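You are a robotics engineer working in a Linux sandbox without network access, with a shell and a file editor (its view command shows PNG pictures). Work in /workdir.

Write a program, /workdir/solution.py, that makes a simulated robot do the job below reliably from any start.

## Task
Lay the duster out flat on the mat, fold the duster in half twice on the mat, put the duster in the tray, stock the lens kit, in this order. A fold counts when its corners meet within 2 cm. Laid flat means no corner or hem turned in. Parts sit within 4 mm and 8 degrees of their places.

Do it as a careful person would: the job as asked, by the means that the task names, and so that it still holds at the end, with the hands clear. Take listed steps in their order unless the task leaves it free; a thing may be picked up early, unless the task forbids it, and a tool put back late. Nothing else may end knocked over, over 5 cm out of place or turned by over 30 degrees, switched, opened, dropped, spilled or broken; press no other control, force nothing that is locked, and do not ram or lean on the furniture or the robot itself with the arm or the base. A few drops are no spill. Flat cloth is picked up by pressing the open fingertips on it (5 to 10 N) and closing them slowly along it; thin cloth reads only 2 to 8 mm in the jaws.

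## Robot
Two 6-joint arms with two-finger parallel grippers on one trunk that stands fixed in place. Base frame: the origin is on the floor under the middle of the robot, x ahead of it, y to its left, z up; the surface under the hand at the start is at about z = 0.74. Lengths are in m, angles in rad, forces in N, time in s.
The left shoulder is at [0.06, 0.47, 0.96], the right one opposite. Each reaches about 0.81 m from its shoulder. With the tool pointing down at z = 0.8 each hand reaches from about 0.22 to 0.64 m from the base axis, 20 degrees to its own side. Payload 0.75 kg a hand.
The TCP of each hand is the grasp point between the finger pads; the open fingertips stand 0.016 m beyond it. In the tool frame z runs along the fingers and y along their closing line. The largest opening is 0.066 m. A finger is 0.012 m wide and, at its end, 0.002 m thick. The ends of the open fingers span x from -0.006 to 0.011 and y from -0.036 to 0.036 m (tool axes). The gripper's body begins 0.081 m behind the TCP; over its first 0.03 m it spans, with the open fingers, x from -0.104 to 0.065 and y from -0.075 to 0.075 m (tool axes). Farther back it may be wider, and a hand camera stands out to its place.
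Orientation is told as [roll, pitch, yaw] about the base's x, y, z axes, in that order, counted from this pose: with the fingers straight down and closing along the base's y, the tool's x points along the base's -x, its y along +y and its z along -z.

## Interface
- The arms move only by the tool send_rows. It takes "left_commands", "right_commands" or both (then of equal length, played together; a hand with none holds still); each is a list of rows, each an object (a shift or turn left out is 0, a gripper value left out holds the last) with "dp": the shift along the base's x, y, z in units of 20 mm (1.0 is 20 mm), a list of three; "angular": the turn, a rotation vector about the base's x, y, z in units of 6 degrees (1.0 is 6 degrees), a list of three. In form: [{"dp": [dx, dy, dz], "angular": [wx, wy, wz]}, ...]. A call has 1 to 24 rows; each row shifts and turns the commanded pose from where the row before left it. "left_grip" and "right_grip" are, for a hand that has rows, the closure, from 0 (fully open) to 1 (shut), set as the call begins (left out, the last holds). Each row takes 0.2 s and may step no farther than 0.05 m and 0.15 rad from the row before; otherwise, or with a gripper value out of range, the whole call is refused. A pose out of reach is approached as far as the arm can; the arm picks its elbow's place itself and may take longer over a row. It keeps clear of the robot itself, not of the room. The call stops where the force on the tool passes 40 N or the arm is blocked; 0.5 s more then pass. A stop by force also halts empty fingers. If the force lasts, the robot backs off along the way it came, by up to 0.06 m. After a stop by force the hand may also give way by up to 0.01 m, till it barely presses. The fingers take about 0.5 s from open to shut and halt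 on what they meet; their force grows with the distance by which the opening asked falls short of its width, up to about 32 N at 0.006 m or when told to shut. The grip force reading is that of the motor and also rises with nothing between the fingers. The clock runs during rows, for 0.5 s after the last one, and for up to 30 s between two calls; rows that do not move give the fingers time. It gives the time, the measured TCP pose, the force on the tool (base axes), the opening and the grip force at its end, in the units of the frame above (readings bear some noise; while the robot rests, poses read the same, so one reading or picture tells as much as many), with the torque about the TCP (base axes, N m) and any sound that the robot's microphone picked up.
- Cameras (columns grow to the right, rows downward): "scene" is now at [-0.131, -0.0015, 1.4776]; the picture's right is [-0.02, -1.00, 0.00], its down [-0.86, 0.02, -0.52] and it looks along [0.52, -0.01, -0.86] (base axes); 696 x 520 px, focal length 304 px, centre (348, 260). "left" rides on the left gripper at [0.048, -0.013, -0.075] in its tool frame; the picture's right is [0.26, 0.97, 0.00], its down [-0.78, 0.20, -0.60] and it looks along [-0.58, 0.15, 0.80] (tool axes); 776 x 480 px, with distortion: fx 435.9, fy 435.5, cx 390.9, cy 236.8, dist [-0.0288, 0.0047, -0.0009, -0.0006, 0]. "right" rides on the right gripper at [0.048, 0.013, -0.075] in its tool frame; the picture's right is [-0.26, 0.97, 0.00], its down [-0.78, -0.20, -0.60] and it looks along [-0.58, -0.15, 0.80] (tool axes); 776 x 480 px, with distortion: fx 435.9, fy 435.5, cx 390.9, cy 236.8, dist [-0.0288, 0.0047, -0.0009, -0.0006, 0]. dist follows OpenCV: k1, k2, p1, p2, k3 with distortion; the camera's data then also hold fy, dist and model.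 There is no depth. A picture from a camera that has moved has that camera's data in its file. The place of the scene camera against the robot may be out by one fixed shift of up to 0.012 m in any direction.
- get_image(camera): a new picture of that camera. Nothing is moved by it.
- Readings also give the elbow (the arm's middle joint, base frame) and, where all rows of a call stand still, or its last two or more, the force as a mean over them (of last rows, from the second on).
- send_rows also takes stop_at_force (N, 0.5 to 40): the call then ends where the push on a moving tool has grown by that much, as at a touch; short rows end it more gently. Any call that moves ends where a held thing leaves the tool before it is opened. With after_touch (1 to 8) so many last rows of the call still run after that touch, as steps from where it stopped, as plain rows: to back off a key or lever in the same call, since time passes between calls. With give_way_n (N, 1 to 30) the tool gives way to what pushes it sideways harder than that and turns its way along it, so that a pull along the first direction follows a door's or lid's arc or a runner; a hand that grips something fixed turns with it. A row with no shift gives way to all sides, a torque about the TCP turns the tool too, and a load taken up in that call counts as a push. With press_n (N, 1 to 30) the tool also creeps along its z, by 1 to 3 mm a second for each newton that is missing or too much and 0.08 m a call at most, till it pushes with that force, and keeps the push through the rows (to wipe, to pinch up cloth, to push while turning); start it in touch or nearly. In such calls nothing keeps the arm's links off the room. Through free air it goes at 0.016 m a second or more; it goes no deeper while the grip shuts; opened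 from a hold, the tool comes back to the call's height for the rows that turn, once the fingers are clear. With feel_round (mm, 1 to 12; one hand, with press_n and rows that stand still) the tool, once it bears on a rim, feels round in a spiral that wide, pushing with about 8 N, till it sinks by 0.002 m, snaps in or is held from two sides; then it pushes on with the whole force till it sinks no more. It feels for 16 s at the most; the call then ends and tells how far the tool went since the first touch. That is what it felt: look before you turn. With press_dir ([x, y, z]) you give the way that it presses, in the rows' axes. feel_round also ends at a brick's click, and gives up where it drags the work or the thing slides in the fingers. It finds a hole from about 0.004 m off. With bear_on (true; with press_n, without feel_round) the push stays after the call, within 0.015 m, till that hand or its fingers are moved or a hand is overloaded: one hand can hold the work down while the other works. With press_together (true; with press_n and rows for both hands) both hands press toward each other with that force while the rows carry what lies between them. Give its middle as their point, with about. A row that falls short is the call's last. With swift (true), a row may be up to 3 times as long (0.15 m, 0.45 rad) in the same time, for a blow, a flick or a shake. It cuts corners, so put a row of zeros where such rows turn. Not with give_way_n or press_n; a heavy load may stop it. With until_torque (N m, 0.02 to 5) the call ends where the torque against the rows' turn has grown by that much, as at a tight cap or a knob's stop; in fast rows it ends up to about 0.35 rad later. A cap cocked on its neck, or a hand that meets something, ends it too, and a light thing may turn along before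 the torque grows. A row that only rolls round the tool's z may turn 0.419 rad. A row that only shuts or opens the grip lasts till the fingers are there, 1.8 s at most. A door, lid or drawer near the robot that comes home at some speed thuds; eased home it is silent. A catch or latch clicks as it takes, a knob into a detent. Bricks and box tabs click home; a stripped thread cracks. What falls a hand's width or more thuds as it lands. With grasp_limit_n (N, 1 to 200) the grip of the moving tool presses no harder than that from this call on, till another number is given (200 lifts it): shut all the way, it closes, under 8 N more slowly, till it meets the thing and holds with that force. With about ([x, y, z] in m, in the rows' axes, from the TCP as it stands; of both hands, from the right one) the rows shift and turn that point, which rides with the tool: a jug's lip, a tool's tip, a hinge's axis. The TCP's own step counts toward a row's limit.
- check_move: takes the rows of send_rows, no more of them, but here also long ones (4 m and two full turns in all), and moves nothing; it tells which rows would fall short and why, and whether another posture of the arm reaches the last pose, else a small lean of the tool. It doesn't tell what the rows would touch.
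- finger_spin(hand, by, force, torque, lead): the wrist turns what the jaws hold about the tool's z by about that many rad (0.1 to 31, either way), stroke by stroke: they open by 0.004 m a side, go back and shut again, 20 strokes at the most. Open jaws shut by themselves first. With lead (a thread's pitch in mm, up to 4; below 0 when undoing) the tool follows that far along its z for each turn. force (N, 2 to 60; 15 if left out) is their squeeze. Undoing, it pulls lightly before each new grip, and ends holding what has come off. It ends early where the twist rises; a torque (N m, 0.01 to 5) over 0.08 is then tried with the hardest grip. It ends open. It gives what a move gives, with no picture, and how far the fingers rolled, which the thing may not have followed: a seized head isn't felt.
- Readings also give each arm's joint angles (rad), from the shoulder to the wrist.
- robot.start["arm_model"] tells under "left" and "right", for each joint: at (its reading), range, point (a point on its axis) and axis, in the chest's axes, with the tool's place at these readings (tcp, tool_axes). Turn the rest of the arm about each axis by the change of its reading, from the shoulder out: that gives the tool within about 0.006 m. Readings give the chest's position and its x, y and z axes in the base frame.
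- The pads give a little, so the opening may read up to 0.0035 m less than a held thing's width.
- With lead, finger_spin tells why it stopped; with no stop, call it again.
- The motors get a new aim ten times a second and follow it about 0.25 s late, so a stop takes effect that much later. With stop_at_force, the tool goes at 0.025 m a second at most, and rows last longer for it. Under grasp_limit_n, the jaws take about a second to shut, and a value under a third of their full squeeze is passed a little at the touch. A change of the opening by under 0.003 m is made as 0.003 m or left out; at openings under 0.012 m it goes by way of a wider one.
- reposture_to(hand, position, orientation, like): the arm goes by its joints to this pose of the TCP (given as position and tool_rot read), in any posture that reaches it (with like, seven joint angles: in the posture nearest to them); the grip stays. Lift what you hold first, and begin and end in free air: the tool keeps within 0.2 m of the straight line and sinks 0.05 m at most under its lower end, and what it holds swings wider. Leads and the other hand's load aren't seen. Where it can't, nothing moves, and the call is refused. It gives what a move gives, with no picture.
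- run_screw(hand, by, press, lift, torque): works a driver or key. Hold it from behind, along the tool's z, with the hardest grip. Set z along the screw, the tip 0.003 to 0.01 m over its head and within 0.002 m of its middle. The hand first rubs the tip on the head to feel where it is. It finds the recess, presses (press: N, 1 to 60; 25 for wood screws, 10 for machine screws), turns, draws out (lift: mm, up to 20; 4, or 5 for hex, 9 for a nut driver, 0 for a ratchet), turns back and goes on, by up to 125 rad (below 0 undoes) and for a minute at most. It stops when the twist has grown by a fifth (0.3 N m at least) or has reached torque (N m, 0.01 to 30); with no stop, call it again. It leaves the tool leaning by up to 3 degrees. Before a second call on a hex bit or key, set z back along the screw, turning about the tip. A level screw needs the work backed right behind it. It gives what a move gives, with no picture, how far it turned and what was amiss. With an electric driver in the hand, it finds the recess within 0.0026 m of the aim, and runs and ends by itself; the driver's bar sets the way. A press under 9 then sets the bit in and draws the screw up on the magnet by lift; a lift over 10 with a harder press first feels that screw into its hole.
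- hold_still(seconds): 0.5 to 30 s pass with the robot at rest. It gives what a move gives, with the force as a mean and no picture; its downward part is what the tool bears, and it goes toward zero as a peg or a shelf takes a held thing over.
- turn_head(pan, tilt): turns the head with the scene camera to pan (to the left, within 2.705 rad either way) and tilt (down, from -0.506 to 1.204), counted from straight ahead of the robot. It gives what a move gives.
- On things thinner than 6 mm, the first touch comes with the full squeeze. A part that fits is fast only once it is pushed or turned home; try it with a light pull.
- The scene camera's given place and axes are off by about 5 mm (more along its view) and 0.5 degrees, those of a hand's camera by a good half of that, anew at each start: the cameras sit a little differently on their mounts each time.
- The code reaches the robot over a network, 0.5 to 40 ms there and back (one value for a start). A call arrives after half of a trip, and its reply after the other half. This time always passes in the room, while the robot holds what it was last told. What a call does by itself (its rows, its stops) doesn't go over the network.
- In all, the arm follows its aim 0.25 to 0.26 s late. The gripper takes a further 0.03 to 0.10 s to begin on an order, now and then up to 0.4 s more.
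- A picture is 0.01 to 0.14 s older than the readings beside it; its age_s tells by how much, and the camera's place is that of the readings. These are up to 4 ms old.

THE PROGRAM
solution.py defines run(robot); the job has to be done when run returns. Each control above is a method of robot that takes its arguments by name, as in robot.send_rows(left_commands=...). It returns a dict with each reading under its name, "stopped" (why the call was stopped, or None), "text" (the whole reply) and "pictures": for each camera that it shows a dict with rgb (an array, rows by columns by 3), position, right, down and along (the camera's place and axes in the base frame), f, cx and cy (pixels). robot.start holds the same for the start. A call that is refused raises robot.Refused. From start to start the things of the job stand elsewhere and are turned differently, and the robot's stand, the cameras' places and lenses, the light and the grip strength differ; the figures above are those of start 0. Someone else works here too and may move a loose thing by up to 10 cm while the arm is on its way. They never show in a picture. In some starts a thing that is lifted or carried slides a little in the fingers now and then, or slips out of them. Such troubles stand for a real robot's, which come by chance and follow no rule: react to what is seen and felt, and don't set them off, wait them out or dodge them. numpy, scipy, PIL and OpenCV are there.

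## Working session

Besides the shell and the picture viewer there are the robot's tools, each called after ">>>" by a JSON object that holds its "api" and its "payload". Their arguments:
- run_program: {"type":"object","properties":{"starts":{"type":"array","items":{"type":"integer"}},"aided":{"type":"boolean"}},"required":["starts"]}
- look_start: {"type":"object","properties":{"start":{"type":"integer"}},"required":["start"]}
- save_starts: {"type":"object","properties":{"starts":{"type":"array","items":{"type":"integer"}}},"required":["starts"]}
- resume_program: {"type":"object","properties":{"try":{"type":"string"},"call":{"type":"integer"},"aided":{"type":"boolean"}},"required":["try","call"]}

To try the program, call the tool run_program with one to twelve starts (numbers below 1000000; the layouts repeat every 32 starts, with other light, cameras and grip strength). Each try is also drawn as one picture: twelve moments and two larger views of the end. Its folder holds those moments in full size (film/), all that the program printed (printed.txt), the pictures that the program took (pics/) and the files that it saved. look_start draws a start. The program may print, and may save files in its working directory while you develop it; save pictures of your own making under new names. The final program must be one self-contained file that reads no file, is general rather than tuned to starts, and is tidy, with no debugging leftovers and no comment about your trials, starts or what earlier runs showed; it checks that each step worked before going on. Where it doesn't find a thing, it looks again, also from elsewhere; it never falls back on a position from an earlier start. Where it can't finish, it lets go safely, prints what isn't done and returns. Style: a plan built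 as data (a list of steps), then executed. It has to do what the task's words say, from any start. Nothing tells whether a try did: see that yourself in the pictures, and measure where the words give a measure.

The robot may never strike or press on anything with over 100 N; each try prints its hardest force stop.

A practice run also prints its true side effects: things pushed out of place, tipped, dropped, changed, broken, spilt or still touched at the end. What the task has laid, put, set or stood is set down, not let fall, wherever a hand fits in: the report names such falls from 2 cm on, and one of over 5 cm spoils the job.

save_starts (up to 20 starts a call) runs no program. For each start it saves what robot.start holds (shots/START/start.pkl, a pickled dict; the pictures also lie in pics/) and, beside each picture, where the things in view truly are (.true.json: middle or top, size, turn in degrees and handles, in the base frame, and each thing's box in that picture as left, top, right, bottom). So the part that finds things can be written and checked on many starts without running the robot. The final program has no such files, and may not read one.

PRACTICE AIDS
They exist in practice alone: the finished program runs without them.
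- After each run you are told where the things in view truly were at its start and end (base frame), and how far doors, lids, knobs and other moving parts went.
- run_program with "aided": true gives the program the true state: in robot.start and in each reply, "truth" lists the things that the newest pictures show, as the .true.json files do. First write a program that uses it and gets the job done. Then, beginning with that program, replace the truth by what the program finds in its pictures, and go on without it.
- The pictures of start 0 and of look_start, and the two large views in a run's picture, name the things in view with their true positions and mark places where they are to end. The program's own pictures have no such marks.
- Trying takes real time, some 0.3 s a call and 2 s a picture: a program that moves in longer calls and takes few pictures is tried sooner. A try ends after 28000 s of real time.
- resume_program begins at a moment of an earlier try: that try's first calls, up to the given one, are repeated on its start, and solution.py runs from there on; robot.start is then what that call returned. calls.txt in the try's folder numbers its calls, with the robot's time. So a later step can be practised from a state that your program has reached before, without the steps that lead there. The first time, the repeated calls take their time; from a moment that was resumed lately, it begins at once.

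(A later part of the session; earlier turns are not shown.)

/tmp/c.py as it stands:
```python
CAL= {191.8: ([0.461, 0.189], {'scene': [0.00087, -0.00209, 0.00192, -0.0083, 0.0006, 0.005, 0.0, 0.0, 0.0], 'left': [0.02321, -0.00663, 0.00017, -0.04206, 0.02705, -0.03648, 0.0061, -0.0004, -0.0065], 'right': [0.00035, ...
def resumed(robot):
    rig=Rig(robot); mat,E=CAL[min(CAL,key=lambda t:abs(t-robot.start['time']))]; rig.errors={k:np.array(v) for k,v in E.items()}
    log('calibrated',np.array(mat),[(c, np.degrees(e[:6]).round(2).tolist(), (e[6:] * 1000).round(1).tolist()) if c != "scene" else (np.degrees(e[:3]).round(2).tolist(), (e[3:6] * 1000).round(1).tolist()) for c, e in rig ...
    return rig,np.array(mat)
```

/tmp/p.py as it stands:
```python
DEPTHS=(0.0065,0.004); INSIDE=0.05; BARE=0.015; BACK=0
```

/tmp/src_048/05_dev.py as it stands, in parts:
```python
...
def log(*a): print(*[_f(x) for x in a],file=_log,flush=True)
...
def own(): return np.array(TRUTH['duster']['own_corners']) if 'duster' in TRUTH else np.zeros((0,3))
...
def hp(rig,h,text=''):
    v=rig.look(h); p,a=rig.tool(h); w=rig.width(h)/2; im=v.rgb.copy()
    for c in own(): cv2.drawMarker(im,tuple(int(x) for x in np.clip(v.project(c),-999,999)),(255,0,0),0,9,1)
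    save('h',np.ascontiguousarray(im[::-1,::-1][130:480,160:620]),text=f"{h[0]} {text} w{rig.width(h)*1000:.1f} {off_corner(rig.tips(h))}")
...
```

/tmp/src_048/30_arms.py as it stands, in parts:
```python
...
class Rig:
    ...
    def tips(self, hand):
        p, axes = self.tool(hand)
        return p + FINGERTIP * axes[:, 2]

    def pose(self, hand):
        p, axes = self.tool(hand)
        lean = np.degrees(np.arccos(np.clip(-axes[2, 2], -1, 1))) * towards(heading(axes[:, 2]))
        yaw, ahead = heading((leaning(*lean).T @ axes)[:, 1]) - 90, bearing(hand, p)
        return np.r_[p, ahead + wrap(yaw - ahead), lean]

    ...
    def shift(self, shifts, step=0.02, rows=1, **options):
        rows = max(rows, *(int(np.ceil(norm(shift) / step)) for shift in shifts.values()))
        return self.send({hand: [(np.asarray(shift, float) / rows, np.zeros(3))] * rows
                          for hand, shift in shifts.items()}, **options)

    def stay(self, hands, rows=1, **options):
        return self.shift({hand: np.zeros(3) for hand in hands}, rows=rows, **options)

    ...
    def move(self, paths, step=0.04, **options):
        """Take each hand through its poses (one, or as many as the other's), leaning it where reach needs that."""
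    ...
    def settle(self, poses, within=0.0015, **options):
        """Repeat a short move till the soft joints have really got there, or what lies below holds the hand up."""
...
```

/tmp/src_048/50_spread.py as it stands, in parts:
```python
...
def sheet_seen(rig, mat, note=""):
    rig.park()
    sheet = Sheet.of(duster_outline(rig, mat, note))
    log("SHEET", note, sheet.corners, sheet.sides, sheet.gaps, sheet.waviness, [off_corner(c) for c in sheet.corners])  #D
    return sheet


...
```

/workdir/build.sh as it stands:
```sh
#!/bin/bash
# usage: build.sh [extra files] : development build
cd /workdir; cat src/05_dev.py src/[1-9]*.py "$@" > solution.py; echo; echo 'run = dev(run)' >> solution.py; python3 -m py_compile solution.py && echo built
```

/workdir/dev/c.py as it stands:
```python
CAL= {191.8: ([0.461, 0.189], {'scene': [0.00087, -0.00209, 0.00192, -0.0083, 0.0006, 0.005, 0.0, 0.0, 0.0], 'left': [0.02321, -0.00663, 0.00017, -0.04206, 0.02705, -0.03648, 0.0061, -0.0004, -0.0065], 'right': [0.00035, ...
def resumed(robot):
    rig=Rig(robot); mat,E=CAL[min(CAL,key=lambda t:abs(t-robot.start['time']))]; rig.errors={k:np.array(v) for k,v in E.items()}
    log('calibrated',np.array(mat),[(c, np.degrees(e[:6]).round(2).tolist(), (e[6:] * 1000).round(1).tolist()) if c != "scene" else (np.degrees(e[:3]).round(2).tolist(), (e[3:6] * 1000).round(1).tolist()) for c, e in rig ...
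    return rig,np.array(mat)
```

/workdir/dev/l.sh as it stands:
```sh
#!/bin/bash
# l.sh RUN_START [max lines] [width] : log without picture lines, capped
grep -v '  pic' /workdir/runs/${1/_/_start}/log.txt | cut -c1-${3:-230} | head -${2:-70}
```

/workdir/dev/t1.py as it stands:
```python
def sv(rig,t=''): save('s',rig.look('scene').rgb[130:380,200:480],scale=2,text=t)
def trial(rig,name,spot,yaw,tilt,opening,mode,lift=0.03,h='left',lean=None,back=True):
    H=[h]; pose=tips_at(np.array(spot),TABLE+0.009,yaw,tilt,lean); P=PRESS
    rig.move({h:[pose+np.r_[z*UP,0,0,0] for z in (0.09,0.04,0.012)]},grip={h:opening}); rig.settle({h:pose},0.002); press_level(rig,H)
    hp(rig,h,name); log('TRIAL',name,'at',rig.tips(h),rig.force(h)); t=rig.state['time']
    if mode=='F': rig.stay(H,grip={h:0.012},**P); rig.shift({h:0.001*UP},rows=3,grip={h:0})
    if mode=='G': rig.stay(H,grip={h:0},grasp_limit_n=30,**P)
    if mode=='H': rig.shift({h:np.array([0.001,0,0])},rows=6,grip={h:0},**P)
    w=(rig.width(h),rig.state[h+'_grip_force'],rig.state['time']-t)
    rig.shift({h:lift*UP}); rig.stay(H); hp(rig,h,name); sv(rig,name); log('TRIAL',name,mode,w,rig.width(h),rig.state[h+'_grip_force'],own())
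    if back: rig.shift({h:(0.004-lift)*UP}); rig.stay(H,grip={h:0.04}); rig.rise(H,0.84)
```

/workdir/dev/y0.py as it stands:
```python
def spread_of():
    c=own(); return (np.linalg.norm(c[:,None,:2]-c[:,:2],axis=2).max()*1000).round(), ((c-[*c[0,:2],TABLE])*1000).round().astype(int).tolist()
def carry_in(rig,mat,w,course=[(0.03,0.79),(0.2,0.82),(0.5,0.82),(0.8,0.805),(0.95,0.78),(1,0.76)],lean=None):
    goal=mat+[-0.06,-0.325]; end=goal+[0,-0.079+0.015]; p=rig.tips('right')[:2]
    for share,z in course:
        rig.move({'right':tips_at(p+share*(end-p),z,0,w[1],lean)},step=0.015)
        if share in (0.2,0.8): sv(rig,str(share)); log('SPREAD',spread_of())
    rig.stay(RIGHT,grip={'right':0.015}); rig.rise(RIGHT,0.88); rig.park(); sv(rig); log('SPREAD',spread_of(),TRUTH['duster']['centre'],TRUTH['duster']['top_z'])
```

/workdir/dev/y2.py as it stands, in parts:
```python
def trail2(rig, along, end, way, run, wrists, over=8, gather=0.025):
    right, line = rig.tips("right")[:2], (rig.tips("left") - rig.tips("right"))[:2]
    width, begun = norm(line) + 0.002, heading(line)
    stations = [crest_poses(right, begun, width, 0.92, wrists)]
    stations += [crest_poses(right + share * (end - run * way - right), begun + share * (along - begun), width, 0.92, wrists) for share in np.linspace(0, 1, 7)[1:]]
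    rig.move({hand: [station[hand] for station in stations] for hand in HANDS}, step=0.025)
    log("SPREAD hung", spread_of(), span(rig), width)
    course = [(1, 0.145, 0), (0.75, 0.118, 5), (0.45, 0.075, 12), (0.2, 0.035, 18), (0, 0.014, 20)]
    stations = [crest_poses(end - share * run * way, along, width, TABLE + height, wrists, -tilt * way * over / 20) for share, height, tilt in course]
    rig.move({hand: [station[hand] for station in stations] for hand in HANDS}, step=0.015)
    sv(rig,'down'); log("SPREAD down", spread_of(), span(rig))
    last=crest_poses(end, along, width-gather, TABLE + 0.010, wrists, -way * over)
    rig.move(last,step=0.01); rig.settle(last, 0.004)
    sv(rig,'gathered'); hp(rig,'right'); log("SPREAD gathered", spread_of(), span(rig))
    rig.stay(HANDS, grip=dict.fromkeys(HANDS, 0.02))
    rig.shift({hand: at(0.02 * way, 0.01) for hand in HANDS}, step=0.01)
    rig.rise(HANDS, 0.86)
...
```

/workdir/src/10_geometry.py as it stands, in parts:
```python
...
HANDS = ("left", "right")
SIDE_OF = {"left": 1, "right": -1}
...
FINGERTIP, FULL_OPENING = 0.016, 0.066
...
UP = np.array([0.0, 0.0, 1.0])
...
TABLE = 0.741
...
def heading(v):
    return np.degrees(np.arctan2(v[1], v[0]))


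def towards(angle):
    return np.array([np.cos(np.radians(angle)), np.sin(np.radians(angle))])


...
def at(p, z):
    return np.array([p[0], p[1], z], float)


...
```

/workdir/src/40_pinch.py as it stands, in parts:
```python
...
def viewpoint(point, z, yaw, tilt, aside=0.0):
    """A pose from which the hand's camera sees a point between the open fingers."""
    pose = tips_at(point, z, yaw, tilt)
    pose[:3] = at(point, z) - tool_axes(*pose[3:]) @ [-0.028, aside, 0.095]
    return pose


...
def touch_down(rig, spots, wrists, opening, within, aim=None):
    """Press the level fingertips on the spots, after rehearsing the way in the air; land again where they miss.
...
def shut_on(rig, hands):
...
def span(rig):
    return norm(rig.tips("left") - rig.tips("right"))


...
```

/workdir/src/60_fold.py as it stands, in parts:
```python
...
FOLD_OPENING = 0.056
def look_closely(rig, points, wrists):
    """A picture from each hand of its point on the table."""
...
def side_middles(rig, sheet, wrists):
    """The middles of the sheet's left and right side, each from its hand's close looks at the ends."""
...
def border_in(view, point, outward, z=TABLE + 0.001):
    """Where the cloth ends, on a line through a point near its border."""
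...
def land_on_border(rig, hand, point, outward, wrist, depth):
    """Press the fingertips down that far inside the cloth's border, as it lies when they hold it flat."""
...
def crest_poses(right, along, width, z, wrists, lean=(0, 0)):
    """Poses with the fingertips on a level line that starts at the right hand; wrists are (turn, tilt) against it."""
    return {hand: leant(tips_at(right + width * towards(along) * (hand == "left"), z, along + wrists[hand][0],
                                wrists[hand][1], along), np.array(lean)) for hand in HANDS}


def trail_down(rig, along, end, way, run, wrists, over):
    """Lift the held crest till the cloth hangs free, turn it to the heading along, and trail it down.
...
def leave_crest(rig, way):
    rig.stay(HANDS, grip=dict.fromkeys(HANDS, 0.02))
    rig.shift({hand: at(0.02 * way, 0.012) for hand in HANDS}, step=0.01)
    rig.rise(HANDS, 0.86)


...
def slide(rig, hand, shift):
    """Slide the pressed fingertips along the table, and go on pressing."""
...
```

View /workdir/pics/a.png

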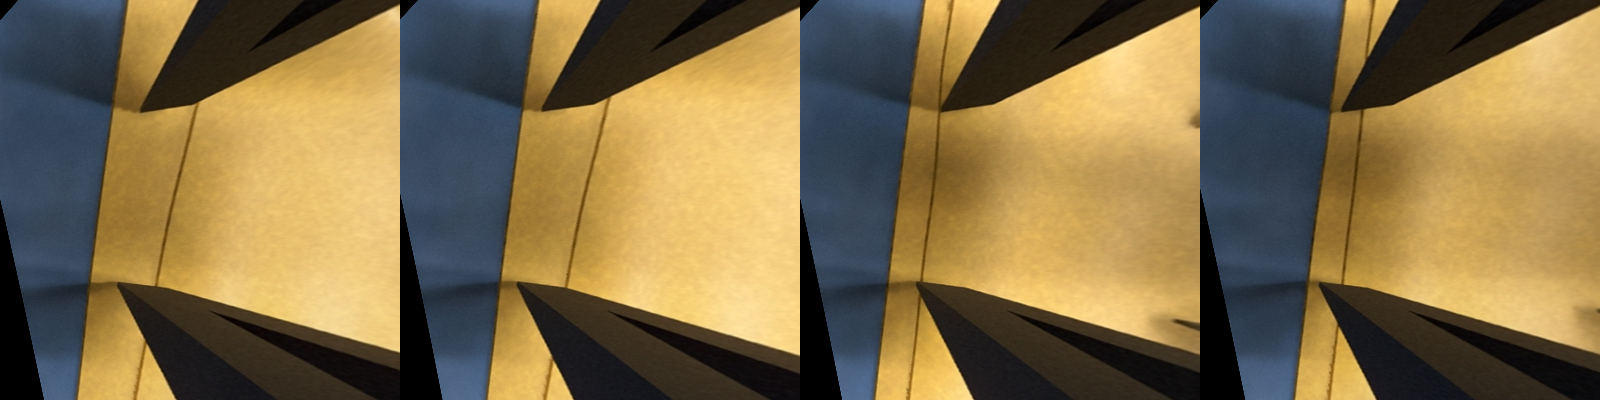

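```bash
cd /workdir && cat > dev/z4.py <<'E'
MAXCALLS[0]=200
def run(robot):
    rig,mat=resumed(robot); along=90.43; across=towards(along)
    wrists = {"left": (along - 180, 30), "right": (along, 32)}
    spots={'left': np.array([0.443, 0.166]), 'right': np.array([0.446, 0.025])}
    touch_down(rig, {"right": spots["right"] + 0.028 * across}, wrists, FULL_OPENING, 0.006); hp(rig,'right')
    slide(rig, "right", 0.016 * across); hp(rig,'right'); hp(rig,'left')
    rig.shift({"right": 0.035 * UP}); hp(rig,'right'); hp(rig,'left'); log('FREE',own())
    land_on_border(rig, "right", spots["right"] - 0.005 * across, -across, wrists["right"], 0.0055)
    shut_on(rig,['right']); log("MARK", _calls[0]); sv(rig)
    W={"left": (-180, -35), "right": (0, 35)}
    right, line = rig.tips("right")[:2], (rig.tips("left") - rig.tips("right"))[:2]
    width=norm(line)+0.002
    level=crest_poses(right, heading(line), width, 0.93, W)
    rig.move(level,step=0.025); rig.stay(HANDS,rows=3); log('SPREAD hung',spread_of(),span(rig),width,_calls[0]); sv(rig); hp(rig,'left')
    for a in (25,40):
        c,s=towards(a)
        T={'left':level['left']+np.r_[0,-(1-c)*width,0,0,0,-a/2],'right':level['right']+np.r_[0,0,s*width,0,0,a/2*-0.5]}
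        rig.move(T,step=0.02); rig.stay(HANDS,rows=3); log('SPREAD tilt',a,spread_of(),span(rig)); sv(rig)
        rig.move(level,step=0.02); rig.stay(HANDS,rows=3); log('SPREAD hung',spread_of(),span(rig)); hp(rig,'left')
    end = np.array([mat[0] - 0.13, rig.tips("right")[1]])
    trail_down(rig, 90, end, towards(180), 0.2, W, 8)
    log('MARK',_calls[0]); leave_crest(rig,towards(180)); sheet_seen(rig,mat,'twice'); sv(rig); log('SPREAD',spread_of())
E
./build.sh dev/c.py dev/t1.py dev/y0.py dev/z4.py
```

```text
built
```

>>> {"api": "resume_program", "payload": {"try": "058_start1", "call": 214, "aided": true}}

```text
start 1: the program ran to its end; ended at 325 s after 31 calls; force stops 0; side effects: lens cloth is still touched; picture: runs/060_start1/film.png
truly, at the start (base frame, m): duster middle [0.448, 0.166, 0.763], its own corners [[0.369, 0.222, 0.741], [0.459, 0.182, 0.742], [0.532, 0.06, 0.741], [0.54, 0.192, 0.742]], 20% lying open; mat top [0.463, 0.189, 0.741], turned -90.0 degrees; tray top [0.403, -0.136, 0.744], turned -90.0 degrees; lens spray bottle middle [0.439, -0.324, 0.788], turned 95.0 degrees; lens brush middle [0.584, -0.278, 0.79], turned -62.0 degrees; air blower middle [0.647, -0.208, 0.79], turned 89.0 degrees; swab tube middle [0.651, -0.292, 0.78], turned 47.0 degrees; tray middle [0.435, -0.136, 0.752], turned -90.0 degrees
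truly, at the end (base frame, m): duster middle [0.448, 0.081, 0.744], its own corners [[0.308, 0.173, 0.745], [0.319, 0.156, 0.744], [0.585, 0.14, 0.743], [0.588, 0.173, 0.748]], 50% lying open; mat top [0.463, 0.189, 0.741], turned -90.0 degrees; tray top [0.403, -0.138, 0.744], turned -91.0 degrees; lens spray bottle middle [0.439, -0.324, 0.788], turned 95.0 degrees; lens brush middle [0.584, -0.278, 0.79], turned -62.0 degrees; air blower middle [0.647, -0.208, 0.79], turned 89.0 degrees; swab tube middle [0.651, -0.292, 0.78], turned 47.0 degrees; tray middle [0.435, -0.138, 0.752], turned -91.0 degrees; thumb nut middle [0.423, 0.534, 0.747], turned -90.0 degrees; leaflet middle [0.804, -0.106, 0.873], turned -84.0 degrees; thumb nut middle [0.348, 0.534, 0.747], turned -90.0 degrees; clamp bar middle [0.538, 0.539, 0.744], turned 0.0 degrees; thumb nut middle [0.383, 0.599, 0.747], turned -90.0 degrees
EXC
```

```bash
cd /workdir && dev/l.sh 060_1 400 200 | grep -v '^  >' | tail -n +2; python3 dev/m.py 060_1 5 320 h,s,v
```

```text
TOUCH ['right', [-1.1, -3.2], [-0.9, 0.4, 0.1], [-2.5, -5.6, 7.9]]
SLID [5.497, 14.072] [[0.308, 0.173, 0.744], [0.312, 0.163, 0.745], [0.598, 0.152, 0.742], [0.588, 0.174, 0.744]]
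FREE [[0.308, 0.173, 0.745], [0.312, 0.165, 0.746], [0.597, 0.152, 0.742], [0.588, 0.174, 0.745]]
AIM right 0.7452 [15.3, 17.6]
TOUCH ['right', [0.6, -10.7], [-0.9, 0.4, 0.1], [-4.1, -5.0, 7.3]]
AIM right 0.7452 [1.2, -3.6]
TOUCH ['right', [0.1, 6.8], [-0.2, -0.0, -0.4], [-3.0, -3.6, 7.0]]
AIM right 0.745 [7.5, 5.2]
TOUCH ['right', [-1.8, -0.9], [0.1, -0.1, 0.2], [-3.3, -3.8, 7.4]]
AIM right 0.7449 [17.5, 7.6]
TOUCH ['right', [-0.8, -7.0], [-0.2, 0.2, 0.0], [-2.7, -4.4, 9.5]]
Traceback (most recent call last):
  File "solution.py", line 32, in run
    try: fn(Spy(robot))
         ~~^^^^^^^^^^^^
  File "solution.py", line 1745, in run
    land_on_border(rig, "right", spots["right"] - 0.005 * across, -across, wrists["right"], 0.0055)
    ~~~~~~~~~~~~~~^^^^^^^^^^^^^^^^^^^^^^^^^^^^^^^^^^^^^^^^^^^^^^^^^^^^^^^^^^^^^^^^^^^^^^^^^^^^^^^^^
  File "solution.py", line 1202, in land_on_border
    touch_down(rig, {hand: point - depth * outward}, {hand: wrist}, FOLD_OPENING, 0.0015, aim)
    ~~~~~~~~~~^^^^^^^^^^^^^^^^^^^^^^^^^^^^^^^^^^^^^^^^^^^^^^^^^^^^^^^^^^^^^^^^^^^^^^^^^^^^^^^^
  File "solution.py", line 742, in touch_down
    poses = {hand: tips_at(aim(hand), TABLE + hover, *wrists[hand]) for hand in fixes}
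                           ~~~^^^^^^
  File "solution.py", line 1198, in aim
    borders = [border_in(view, point + side * axes[:2, 1], outward, z) for side in (-0.02, 0.02)]
               ~~~~~~~~~^^^^^^^^^^^^^^^^^^^^^^^^^^^^^^^^^^^^^^^^^^^^^^
  File "solution.py", line 1189, in border_in
    raise Failed("the duster's edge is not where it was")
<run_path>.Failed: the duster's edge is not where it was

(1600, 486)
```

View /workdir/pics/a.png

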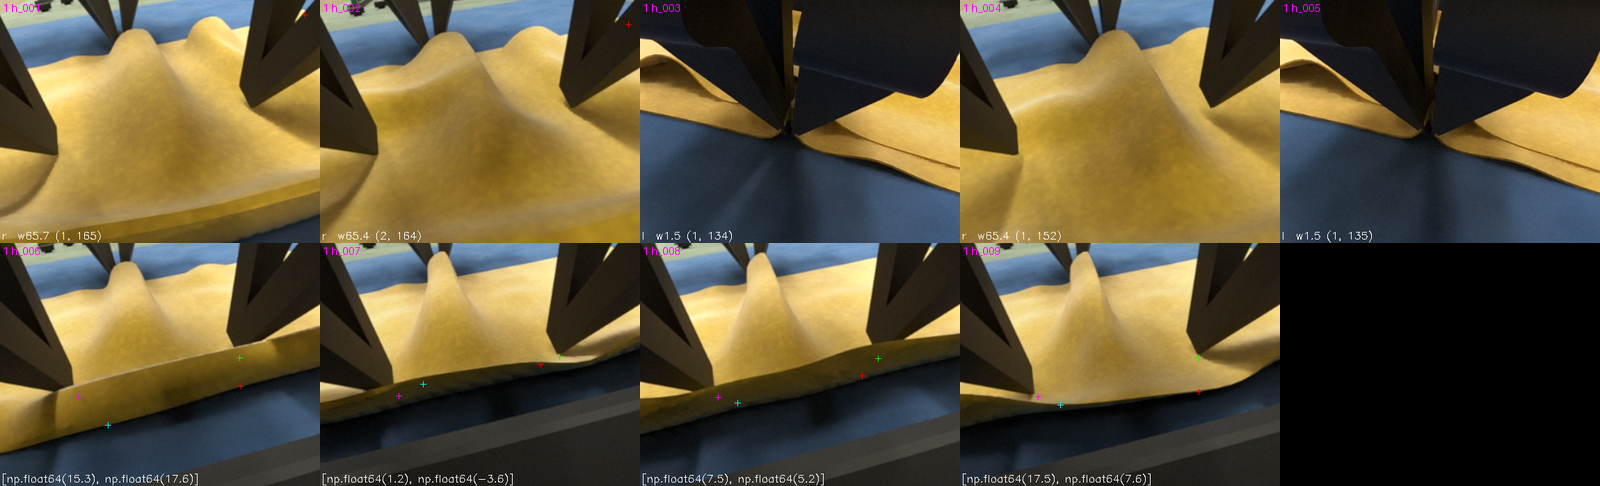

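```bash
cd /workdir && cat > dev/z5.py <<'E'
MAXCALLS[0]=200
def run(robot):
    rig,mat=resumed(robot)
    sheet = sheet_seen(rig, mat, "once")
    along = heading(np.sum(sheet.corners * [[1], [-1], [-1], [1]], axis=0))
    wrists = {"left": (along - 180, 30), "right": (along, 32)}
    middles = side_middles(rig, sheet, wrists)
    views = look_closely(rig, middles, wrists)
    across=towards(along)
    spots = {hand: border_in(views[hand], middles[hand], SIDE_OF[hand] * across) for hand in HANDS}
    log("MARK", _calls[0], spots, along)
    steep={"left": (along - 180, 40), "right": (along, 42)}
    rig.move({'left':viewpoint(spots['left'],TABLE+0.02,along-180,40)})
    top=spots['left']-0.06*across
    touch_down(rig, {"right": top}, steep, FOLD_OPENING, 0.003)
    shut_on(rig,['right']); hp(rig,'left'); log("MARK", _calls[0])
    home=rig.pose('right')
    up=home+np.r_[-0.02*across,0.03,0,0,0]
    rig.move({'right':up},step=0.01); rig.settle({'right':up},0.004); hp(rig,'left'); sv(rig); log('UP',own(),_calls[0])
    land_on_border(rig, "left", spots["left"], across, steep["left"], 0.008)
    shut_on(rig, ["left"]); log("MARK", _calls[0]); sv(rig)
    back=home+np.r_[0.0*across,0.015,0,0,0]
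    rig.move({'right':back},step=0.01); rig.settle({'right':back},0.003); hp(rig,'left'); hp(rig,'right'); log('BACK',own(),_calls[0])
    rig.stay(['right'],grip={'right':0.03}); rig.shift({'right':at(-0.03*across,0.03)}); rig.stay(['right']); hp(rig,'right'); sv(rig); log('FREE',own(),_calls[0])
    land_on_border(rig, "right", spots["right"] - 0.008 * across, -across, wrists["right"], 0.0055)
    shut_on(rig,['right']); log("MARK", _calls[0]); sv(rig)
    end = np.array([mat[0] - 0.13, rig.tips("right")[1]])
    trail_down(rig, 90, end, towards(180), 0.2, {"left": (-180, -35), "right": (0, 35)}, 8)
    log('MARK',_calls[0]); leave_crest(rig,towards(180)); sheet_seen(rig,mat,'twice'); sv(rig); log('SPREAD',spread_of())
E
./build.sh dev/c.py dev/t1.py dev/y0.py dev/z5.py
```

```text
built
```

>>> {"api": "resume_program", "payload": {"try": "050_start1", "call": 173, "aided": true}}

```text
start 1: the program ran to its end; ended at 342 s after 87 calls; force stops 0; side effects: none; picture: runs/061_start1/film.png
truly, at the start (base frame, m): duster middle [0.448, 0.166, 0.763], its own corners [[0.369, 0.222, 0.741], [0.459, 0.182, 0.742], [0.532, 0.06, 0.741], [0.54, 0.192, 0.742]], 20% lying open; mat top [0.463, 0.189, 0.741], turned -90.0 degrees; tray top [0.403, -0.136, 0.744], turned -90.0 degrees; lens spray bottle middle [0.439, -0.324, 0.788], turned 95.0 degrees; lens brush middle [0.584, -0.278, 0.79], turned -62.0 degrees; air blower middle [0.647, -0.208, 0.79], turned 89.0 degrees; swab tube middle [0.651, -0.292, 0.78], turned 47.0 degrees; tray middle [0.435, -0.136, 0.752], turned -90.0 degrees
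truly, at the end (base frame, m): duster middle [0.407, 0.04, 0.76], its own corners [[0.432, 0.038, 0.741], [0.429, 0.046, 0.741], [0.487, 0.029, 0.751], [0.513, 0.013, 0.746]], 19% lying open; mat top [0.463, 0.189, 0.741], turned -90.0 degrees; tray top [0.403, -0.138, 0.744], turned -91.0 degrees; lens spray bottle middle [0.439, -0.324, 0.788], turned 95.0 degrees; lens brush middle [0.584, -0.278, 0.79], turned -62.0 degrees; air blower middle [0.647, -0.208, 0.79], turned 89.0 degrees; swab tube middle [0.651, -0.292, 0.78], turned 47.0 degrees; thumb nut middle [0.348, 0.534, 0.747], turned -90.0 degrees; thumb nut middle [0.423, 0.534, 0.747], turned -90.0 degrees; thumb nut middle [0.383, 0.599, 0.747], turned -90.0 degrees; screw terminal middle [0.323, 0.684, 0.756], turned -90.0 degrees; screw terminal middle [0.323, 0.716, 0.756], turned -90.0 degrees; supply module middle [0.473, 0.644, 0.761], turned -95.0 degrees; clamp bar middle [0.538, 0.539, 0.744], turned 0.0 degrees; tray middle [0.435, -0.138, 0.752], turned -91.0 degrees
```

```bash
cd /workdir && dev/l.sh 061_1 400 200 | grep -v '^  >' | tail -n +8; python3 dev/m.py 061_1 5 320 h,s,v 2 99
```

```text
MARK 17 {'left': [0.443, 0.166], 'right': [0.446, 0.026]} 90.4271
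TOUCH ['right', [-1.5, -4.1], [-1.1, 0.2, 0.2], [-2.7, -5.3, 7.7]]
TOUCH ['right', [-1.5, 0.5], [-0.3, 0.3, 0.4], [-3.4, -4.9, 7.5]]
SHUT right [0.443, 0.116, 0.751] [[0.286, 0.158, 0.745], [0.324, 0.169, 0.742], [0.548, 0.205, 0.741], [0.6, 0.166, 0.747]]
MARK 29
UP [[0.286, 0.158, 0.744], [0.343, 0.166, 0.743], [0.527, 0.2, 0.741], [0.6, 0.166, 0.747]] 34
AIM left 0.7458 [16.5, 16.4]
TOUCH ['left', [-4.0, 8.2], [0.5, 0.7, -0.2], [-3.9, 2.9, 8.4]]
AIM left 0.7461 [10.2, 10.1]
TOUCH ['left', [-1.8, 2.1], [-0.0, -0.0, -0.3], [-4.0, 1.5, 7.7]]
AIM left 0.7458 [7.5, 7.5]
TOUCH ['left', [0.4, -0.5], [0.1, 0.2, 0.1], [-4.4, 1.1, 9.0]]
SHUT left [0.446, 0.162, 0.749] [[0.286, 0.158, 0.745], [0.344, 0.167, 0.743], [0.515, 0.201, 0.741], [0.6, 0.166, 0.747]]
MARK 49
BACK [[0.286, 0.158, 0.745], [0.349, 0.169, 0.744], [0.519, 0.207, 0.741], [0.6, 0.166, 0.747]] 54
FREE [[0.286, 0.158, 0.745], [0.349, 0.175, 0.742], [0.519, 0.208, 0.741], [0.6, 0.166, 0.747]] 59
AIM right 0.7452 [12.7, 15.4]
TOUCH ['right', [-2.0, -8.3], [-0.8, 0.4, -0.0], [-4.3, -7.0, 9.6]]
AIM right 0.745 [4.8, 9.3]
TOUCH ['right', [-1.1, -1.5], [-0.2, -0.0, -0.0], [-3.5, -5.9, 7.9]]
AIM right 0.7447 [0.7, 4.4]
TOUCH ['right', [0.9, 2.8], [0.4, -0.0, -0.1], [-2.6, -4.7, 8.4]]
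AIM right 0.745 [2.5, 6.5]
TOUCH ['right', [0.3, 1.0], [0.0, -0.1, 0.2], [-4.6, -5.5, 8.2]]
SHUT right [0.444, 0.031, 0.749] [[0.286, 0.149, 0.743], [0.348, 0.167, 0.742], [0.525, 0.198, 0.741], [0.6, 0.16, 0.748]]
MARK 77
HUNG [[0.437, 0.033, 0.741], [0.469, 0.057, 0.779], [0.585, 0.09, 0.758], [0.529, 0.086, 0.743]] 0.1195 0.1328
DOWN [[0.432, 0.038, 0.741], [0.428, 0.046, 0.741], [0.485, 0.026, 0.758], [0.512, 0.013, 0.747]] 0.1212
MARK 81
TOP twice A=0.0172 [[[0.432, 0.038, 0.741], [0.429, 0.046, 0.741], [0.487, 0.029, 0.751], [0.513, 0.013, 0.746]], 0.19, 0.794]
SHEET twice [[0.53, 0.053], [0.472, -0.038], [0.313, 0.018], [0.364, 0.134]] [0.107, 0.169, 0.127, 0.185] [0.032, 0.007, 0.009, 0.047] 0.0335 [[3, 43], [3, 65], [1, 120], [1, 109]]
SPREAD [90.0, [[0, 0, 0], [-3, 8, 0], [55, -9, 10], [81, -25, 5]]]
(1600, 1376)
```

View /workdir/pics/a.png

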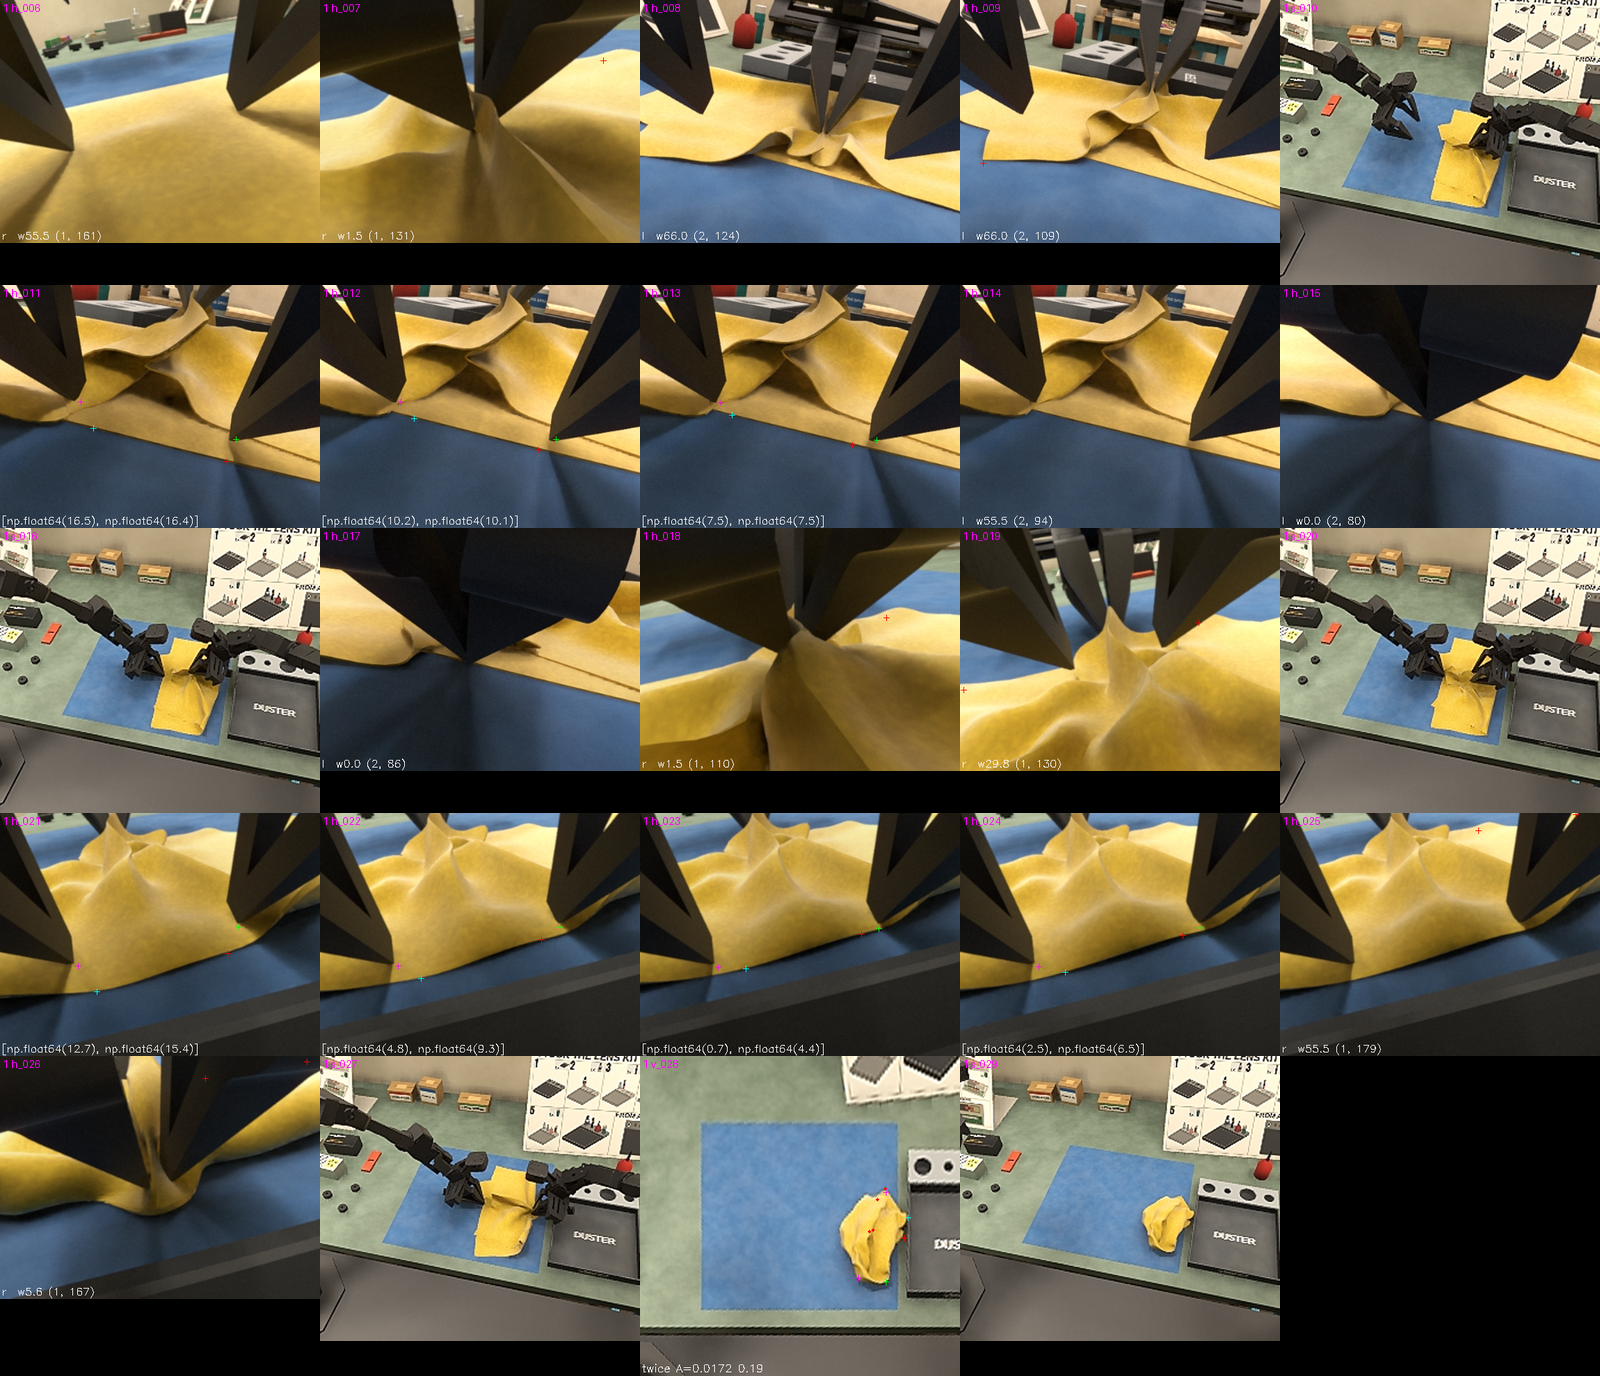

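```bash
cd /workdir && cat > dev/z6.py <<'E'
MAXCALLS[0]=200
def run(robot):
    rig,mat=resumed(robot); along=90.43; across=towards(along)
    wrists = {"left": (along - 180, 30), "right": (along, 32)}
    spots={'left': np.array([0.445, 0.170])}
    touch_down(rig, {"left": spots["left"] - 0.022 * across}, wrists, FULL_OPENING, 0.005); hp(rig,'left')
    slide(rig, "left", -0.016 * across); hp(rig,'left')
    rig.shift({"left": at(0.01*across,0.03)}); hp(rig,'left'); sv(rig); log('FREE',own())
    land_on_border(rig, "left", spots["left"], across, wrists["left"], 0.009)
    shut_on(rig,['left']); log("MARK", _calls[0]); sv(rig)
    assert rig.width('left')>0.0005
    W={"left": (-180, -35), "right": (0, 35)}
    right, line = rig.tips("right")[:2], (rig.tips("left") - rig.tips("right"))[:2]
    width=norm(line)+0.002
    level=crest_poses(right, heading(line), width, 0.93, W)
    rig.move(level,step=0.025); rig.stay(HANDS,rows=3); log('SPREAD hung',spread_of(),span(rig),width,_calls[0]); sv(rig); hp(rig,'left')
    for a in (25,40):
        c,s=towards(a)
        T={'left':level['left']+np.r_[0,-(1-c)*width,0,0,0,-a/2],'right':level['right']+np.r_[0,0,s*width,0,0,a/2*-0.5]}
        rig.move(T,step=0.02); rig.stay(HANDS,rows=3); log('SPREAD tilt',a,spread_of(),span(rig)); sv(rig)
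        rig.move(level,step=0.02); rig.stay(HANDS,rows=3); log('SPREAD hung',spread_of(),span(rig)); hp(rig,'left')
    end = np.array([mat[0] - 0.13, rig.tips("right")[1]])
    trail_down(rig, 90, end, towards(180), 0.2, W, 8)
    log('MARK',_calls[0]); leave_crest(rig,towards(180)); sheet_seen(rig,mat,'twice'); sv(rig); log('SPREAD',spread_of())
E
./build.sh dev/c.py dev/t1.py dev/y0.py dev/z6.py
```

```text
built
```

>>> {"api": "resume_program", "payload": {"try": "057_start1", "call": 212, "aided": true}}

```text
start 1: the program ran to its end; ended at 339 s after 48 calls; force stops 0; side effects: none; picture: runs/062_start1/film.png
truly, at the start (base frame, m): duster middle [0.448, 0.166, 0.763], its own corners [[0.369, 0.222, 0.741], [0.459, 0.182, 0.742], [0.532, 0.06, 0.741], [0.54, 0.192, 0.742]], 20% lying open; mat top [0.463, 0.189, 0.741], turned -90.0 degrees; tray top [0.403, -0.136, 0.744], turned -90.0 degrees; lens spray bottle middle [0.439, -0.324, 0.788], turned 95.0 degrees; lens brush middle [0.584, -0.278, 0.79], turned -62.0 degrees; air blower middle [0.647, -0.208, 0.79], turned 89.0 degrees; swab tube middle [0.651, -0.292, 0.78], turned 47.0 degrees; tray middle [0.435, -0.136, 0.752], turned -90.0 degrees
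truly, at the end (base frame, m): duster middle [0.398, 0.094, 0.747], its own corners [[0.475, 0.168, 0.741], [0.459, 0.159, 0.741], [0.468, 0.169, 0.746], [0.474, 0.168, 0.744]], 24% lying open; mat top [0.463, 0.189, 0.741], turned -90.0 degrees; tray top [0.403, -0.138, 0.744], turned -91.0 degrees; lens spray bottle middle [0.439, -0.324, 0.788], turned 95.0 degrees; lens brush middle [0.584, -0.278, 0.79], turned -62.0 degrees; air blower middle [0.647, -0.208, 0.79], turned 89.0 degrees; swab tube middle [0.651, -0.292, 0.78], turned 47.0 degrees; thumb nut middle [0.348, 0.534, 0.747], turned -90.0 degrees; thumb nut middle [0.423, 0.534, 0.747], turned -90.0 degrees; thumb nut middle [0.383, 0.599, 0.747], turned -90.0 degrees; screw terminal middle [0.323, 0.684, 0.756], turned -90.0 degrees; screw terminal middle [0.323, 0.716, 0.756], turned -90.0 degrees; supply module middle [0.473, 0.644, 0.761], turned -95.0 degrees; clamp bar middle [0.538, 0.539, 0.744], turned 0.0 degrees; tray middle [0.435, -0.138, 0.752], turned -91.0 degrees
```

```bash
cd /workdir && dev/l.sh 062_1 400 200 | grep -v '^  >' | tail -n +2; python3 dev/m.py 062_1 5 320 h,s,v
```

```text
TOUCH ['left', [-2.0, 1.9], [0.3, 0.1, -0.3], [-2.5, 1.2, 8.0]]
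SLID [3.326, -18.852] [[0.286, 0.151, 0.744], [0.309, 0.154, 0.743], [0.595, 0.155, 0.745], [0.601, 0.16, 0.743]]
FREE [[0.286, 0.151, 0.744], [0.304, 0.151, 0.744], [0.593, 0.156, 0.744], [0.601, 0.16, 0.742]]
AIM left 0.745 [7.0, 8.2]
TOUCH ['left', [-0.2, -1.4], [0.2, 0.1, 0.0], [-6.5, 3.4, 7.9]]
SHUT left [0.448, 0.152, 0.749] [[0.306, 0.163, 0.744], [0.324, 0.165, 0.744], [0.585, 0.163, 0.744], [0.587, 0.167, 0.742]]
MARK 22
SPREAD hung [20.0, [[0, 0, 24], [-1, 0, 45], [15, 12, 41], [15, 11, 28]]] 0.1191 0.1266 25
SPREAD tilt 25 [38.0, [[0, 0, 53], [-25, 8, 75], [13, 3, 69], [12, -2, 57]]] 0.1086
SPREAD hung [39.0, [[0, 0, 39], [-10, 0, 55], [29, 2, 53], [25, 0, 41]]] 0.1186
SPREAD tilt 40 [36.0, [[0, 0, 63], [-15, 0, 86], [21, 5, 81], [15, 1, 68]]] 0.092
SPREAD hung [44.0, [[0, 0, 32], [-23, 1, 48], [21, 4, 48], [18, -1, 34]]] 0.1226
HUNG [[0.55, 0.176, 0.787], [0.544, 0.168, 0.808], [0.592, 0.162, 0.81], [0.57, 0.178, 0.795]] 0.104 0.119
DOWN [[0.474, 0.167, 0.741], [0.458, 0.159, 0.741], [0.467, 0.168, 0.746], [0.474, 0.167, 0.744]] 0.1102
MARK 42
TOP twice A=0.0230 [[[0.475, 0.168, 0.741], [0.459, 0.159, 0.741], [0.468, 0.169, 0.746], [0.474, 0.168, 0.744]], 0.24, 0.77]
SHEET twice [[0.472, 0.17], [0.476, 0.011], [0.325, 0.019], [0.32, 0.165]] [0.159, 0.151, 0.147, 0.152] [0.005, 0.006, 0.01, 0.006] 0.007 [[3, 3], [1, 149], [1, 194], [1, 139]]
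SPREAD [18.0, [[0, 0, 0], [-16, -9, 0], [-7, 1, 5], [-1, 0, 3]]]
(1600, 1175)
```

View /workdir/pics/a.png

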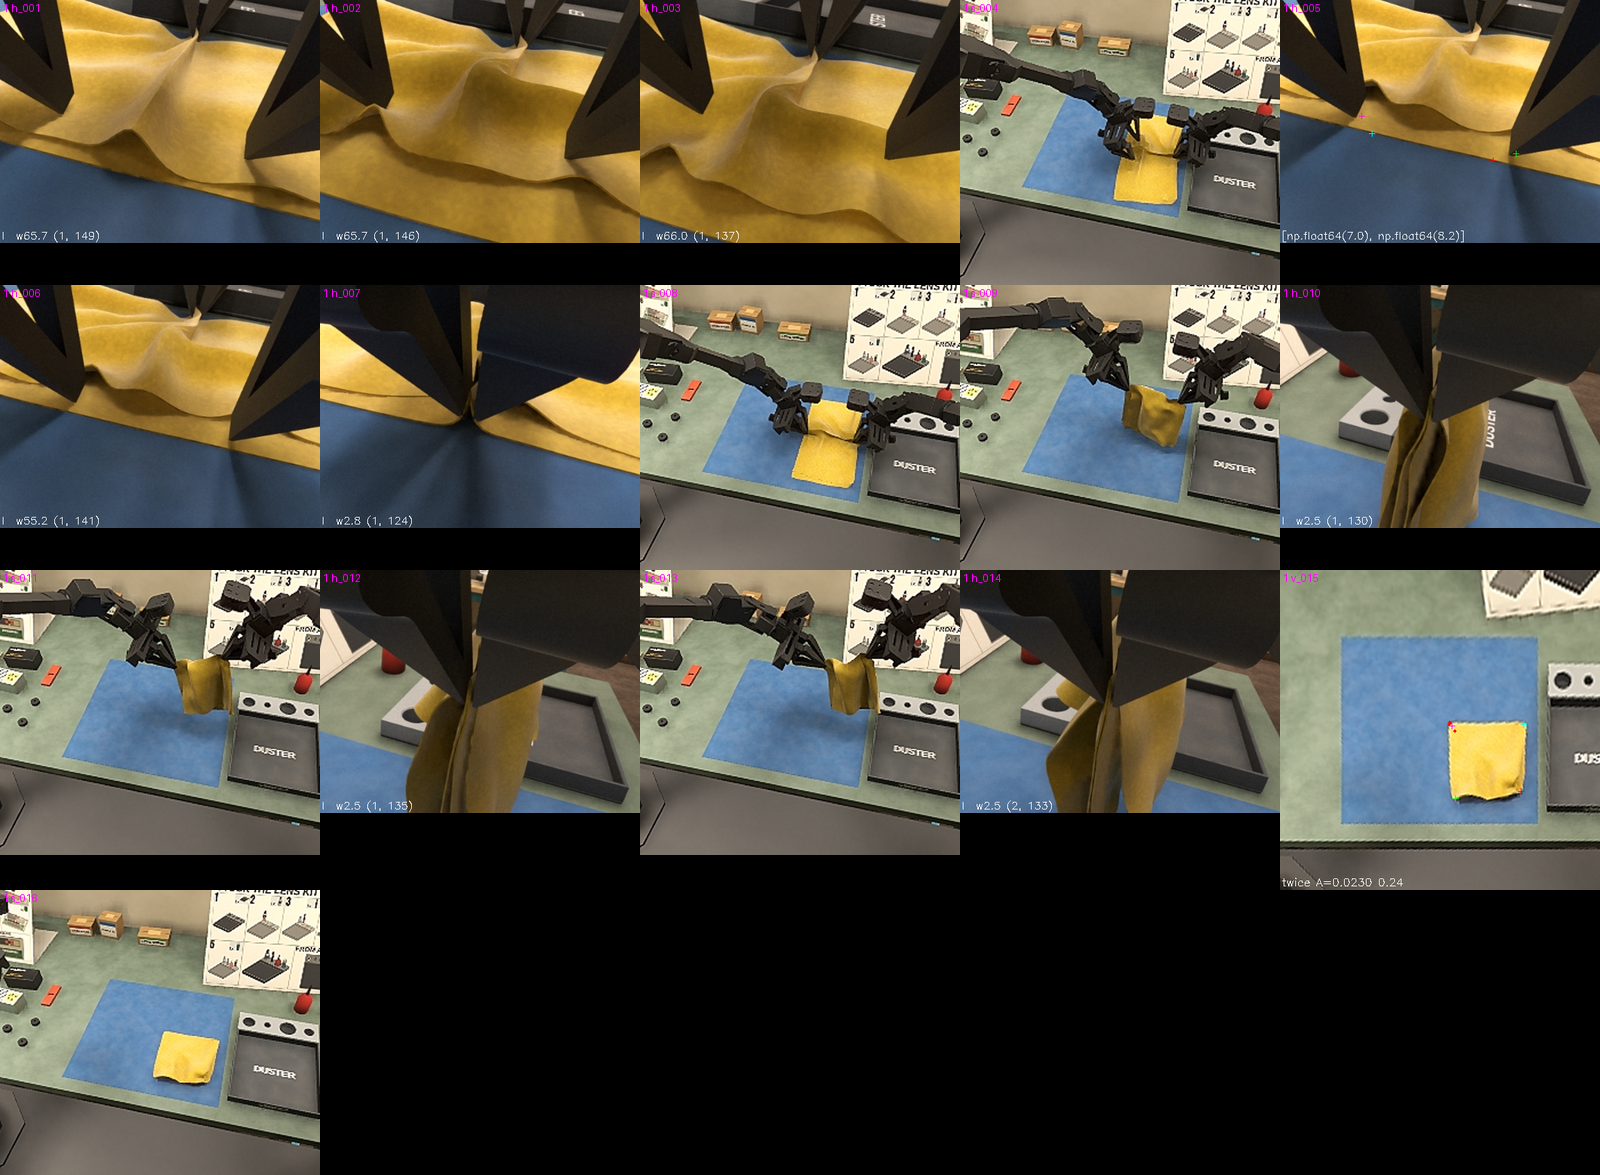

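```bash
cd /workdir && cat > dev/z6.py <<'E'
MAXCALLS[0]=200
def run(robot):
    rig,mat=resumed(robot); along=90.43; across=towards(along)
    wrists = {"left": (along - 180, 30), "right": (along, 32)}
    spots={'left': np.array([0.445, 0.170])}
    touch_down(rig, {"left": spots["left"] - INSIDE * across}, wrists, FULL_OPENING, 0.005); hp(rig,'left')
    slide(rig, "left", -BARE * across); hp(rig,'left')
    rig.shift({"left": at(0.01*across,0.03)}); log('FREE',own())
    land_on_border(rig, "left", spots["left"], across, wrists["left"], DEPTH)
    shut_on(rig,['left']); log("MARK", _calls[0]); sv(rig)
    assert rig.width('left')>0.0005
    W={"left": (-180, -35), "right": (0, 35)}
    end = np.array([mat[0] - 0.13, rig.tips("right")[1]])
    trail_down(rig, 90, end, towards(180), 0.2, W, 8); hp(rig,'left')
    log('MARK',_calls[0]); leave_crest(rig,towards(180)); sheet_seen(rig,mat,'twice'); log('SPREAD',spread_of())
E
echo "INSIDE=0.022; BARE=0.027; DEPTH=0.009" > /tmp/p.py; ./build.sh dev/c.py dev/t1.py dev/y0.py /tmp/p.py dev/z6.py
```

```text
built
```

>>> {"api": "resume_program", "payload": {"try": "057_start1", "call": 212, "aided": true}}

```text
start 1: the program ran to its end; ended at 341 s after 35 calls; force stops 0; side effects: none; picture: runs/063_start1/film.png
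truly, at the start (base frame, m): duster middle [0.448, 0.166, 0.763], its own corners [[0.369, 0.222, 0.741], [0.459, 0.182, 0.742], [0.532, 0.06, 0.741], [0.54, 0.192, 0.742]], 20% lying open; mat top [0.463, 0.189, 0.741], turned -90.0 degrees; tray top [0.403, -0.136, 0.744], turned -90.0 degrees; lens spray bottle middle [0.439, -0.324, 0.788], turned 95.0 degrees; lens brush middle [0.584, -0.278, 0.79], turned -62.0 degrees; air blower middle [0.647, -0.208, 0.79], turned 89.0 degrees; swab tube middle [0.651, -0.292, 0.78], turned 47.0 degrees; tray middle [0.435, -0.136, 0.752], turned -90.0 degrees
truly, at the end (base frame, m): duster middle [0.4, 0.088, 0.745], its own corners [[0.474, 0.161, 0.742], [0.474, 0.157, 0.741], [0.468, 0.164, 0.748], [0.475, 0.165, 0.745]], 26% lying open; mat top [0.463, 0.189, 0.741], turned -90.0 degrees; tray top [0.403, -0.138, 0.744], turned -91.0 degrees; lens spray bottle middle [0.439, -0.324, 0.788], turned 95.0 degrees; lens brush middle [0.584, -0.278, 0.79], turned -62.0 degrees; air blower middle [0.647, -0.208, 0.79], turned 89.0 degrees; swab tube middle [0.651, -0.292, 0.78], turned 47.0 degrees; thumb nut middle [0.348, 0.534, 0.747], turned -90.0 degrees; thumb nut middle [0.423, 0.534, 0.747], turned -90.0 degrees; thumb nut middle [0.383, 0.599, 0.747], turned -90.0 degrees; screw terminal middle [0.323, 0.684, 0.756], turned -90.0 degrees; screw terminal middle [0.323, 0.716, 0.756], turned -90.0 degrees; supply module middle [0.473, 0.644, 0.761], turned -95.0 degrees; tray middle [0.435, -0.138, 0.752], turned -91.0 degrees; clamp bar middle [0.538, 0.539, 0.744], turned 0.0 degrees
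```

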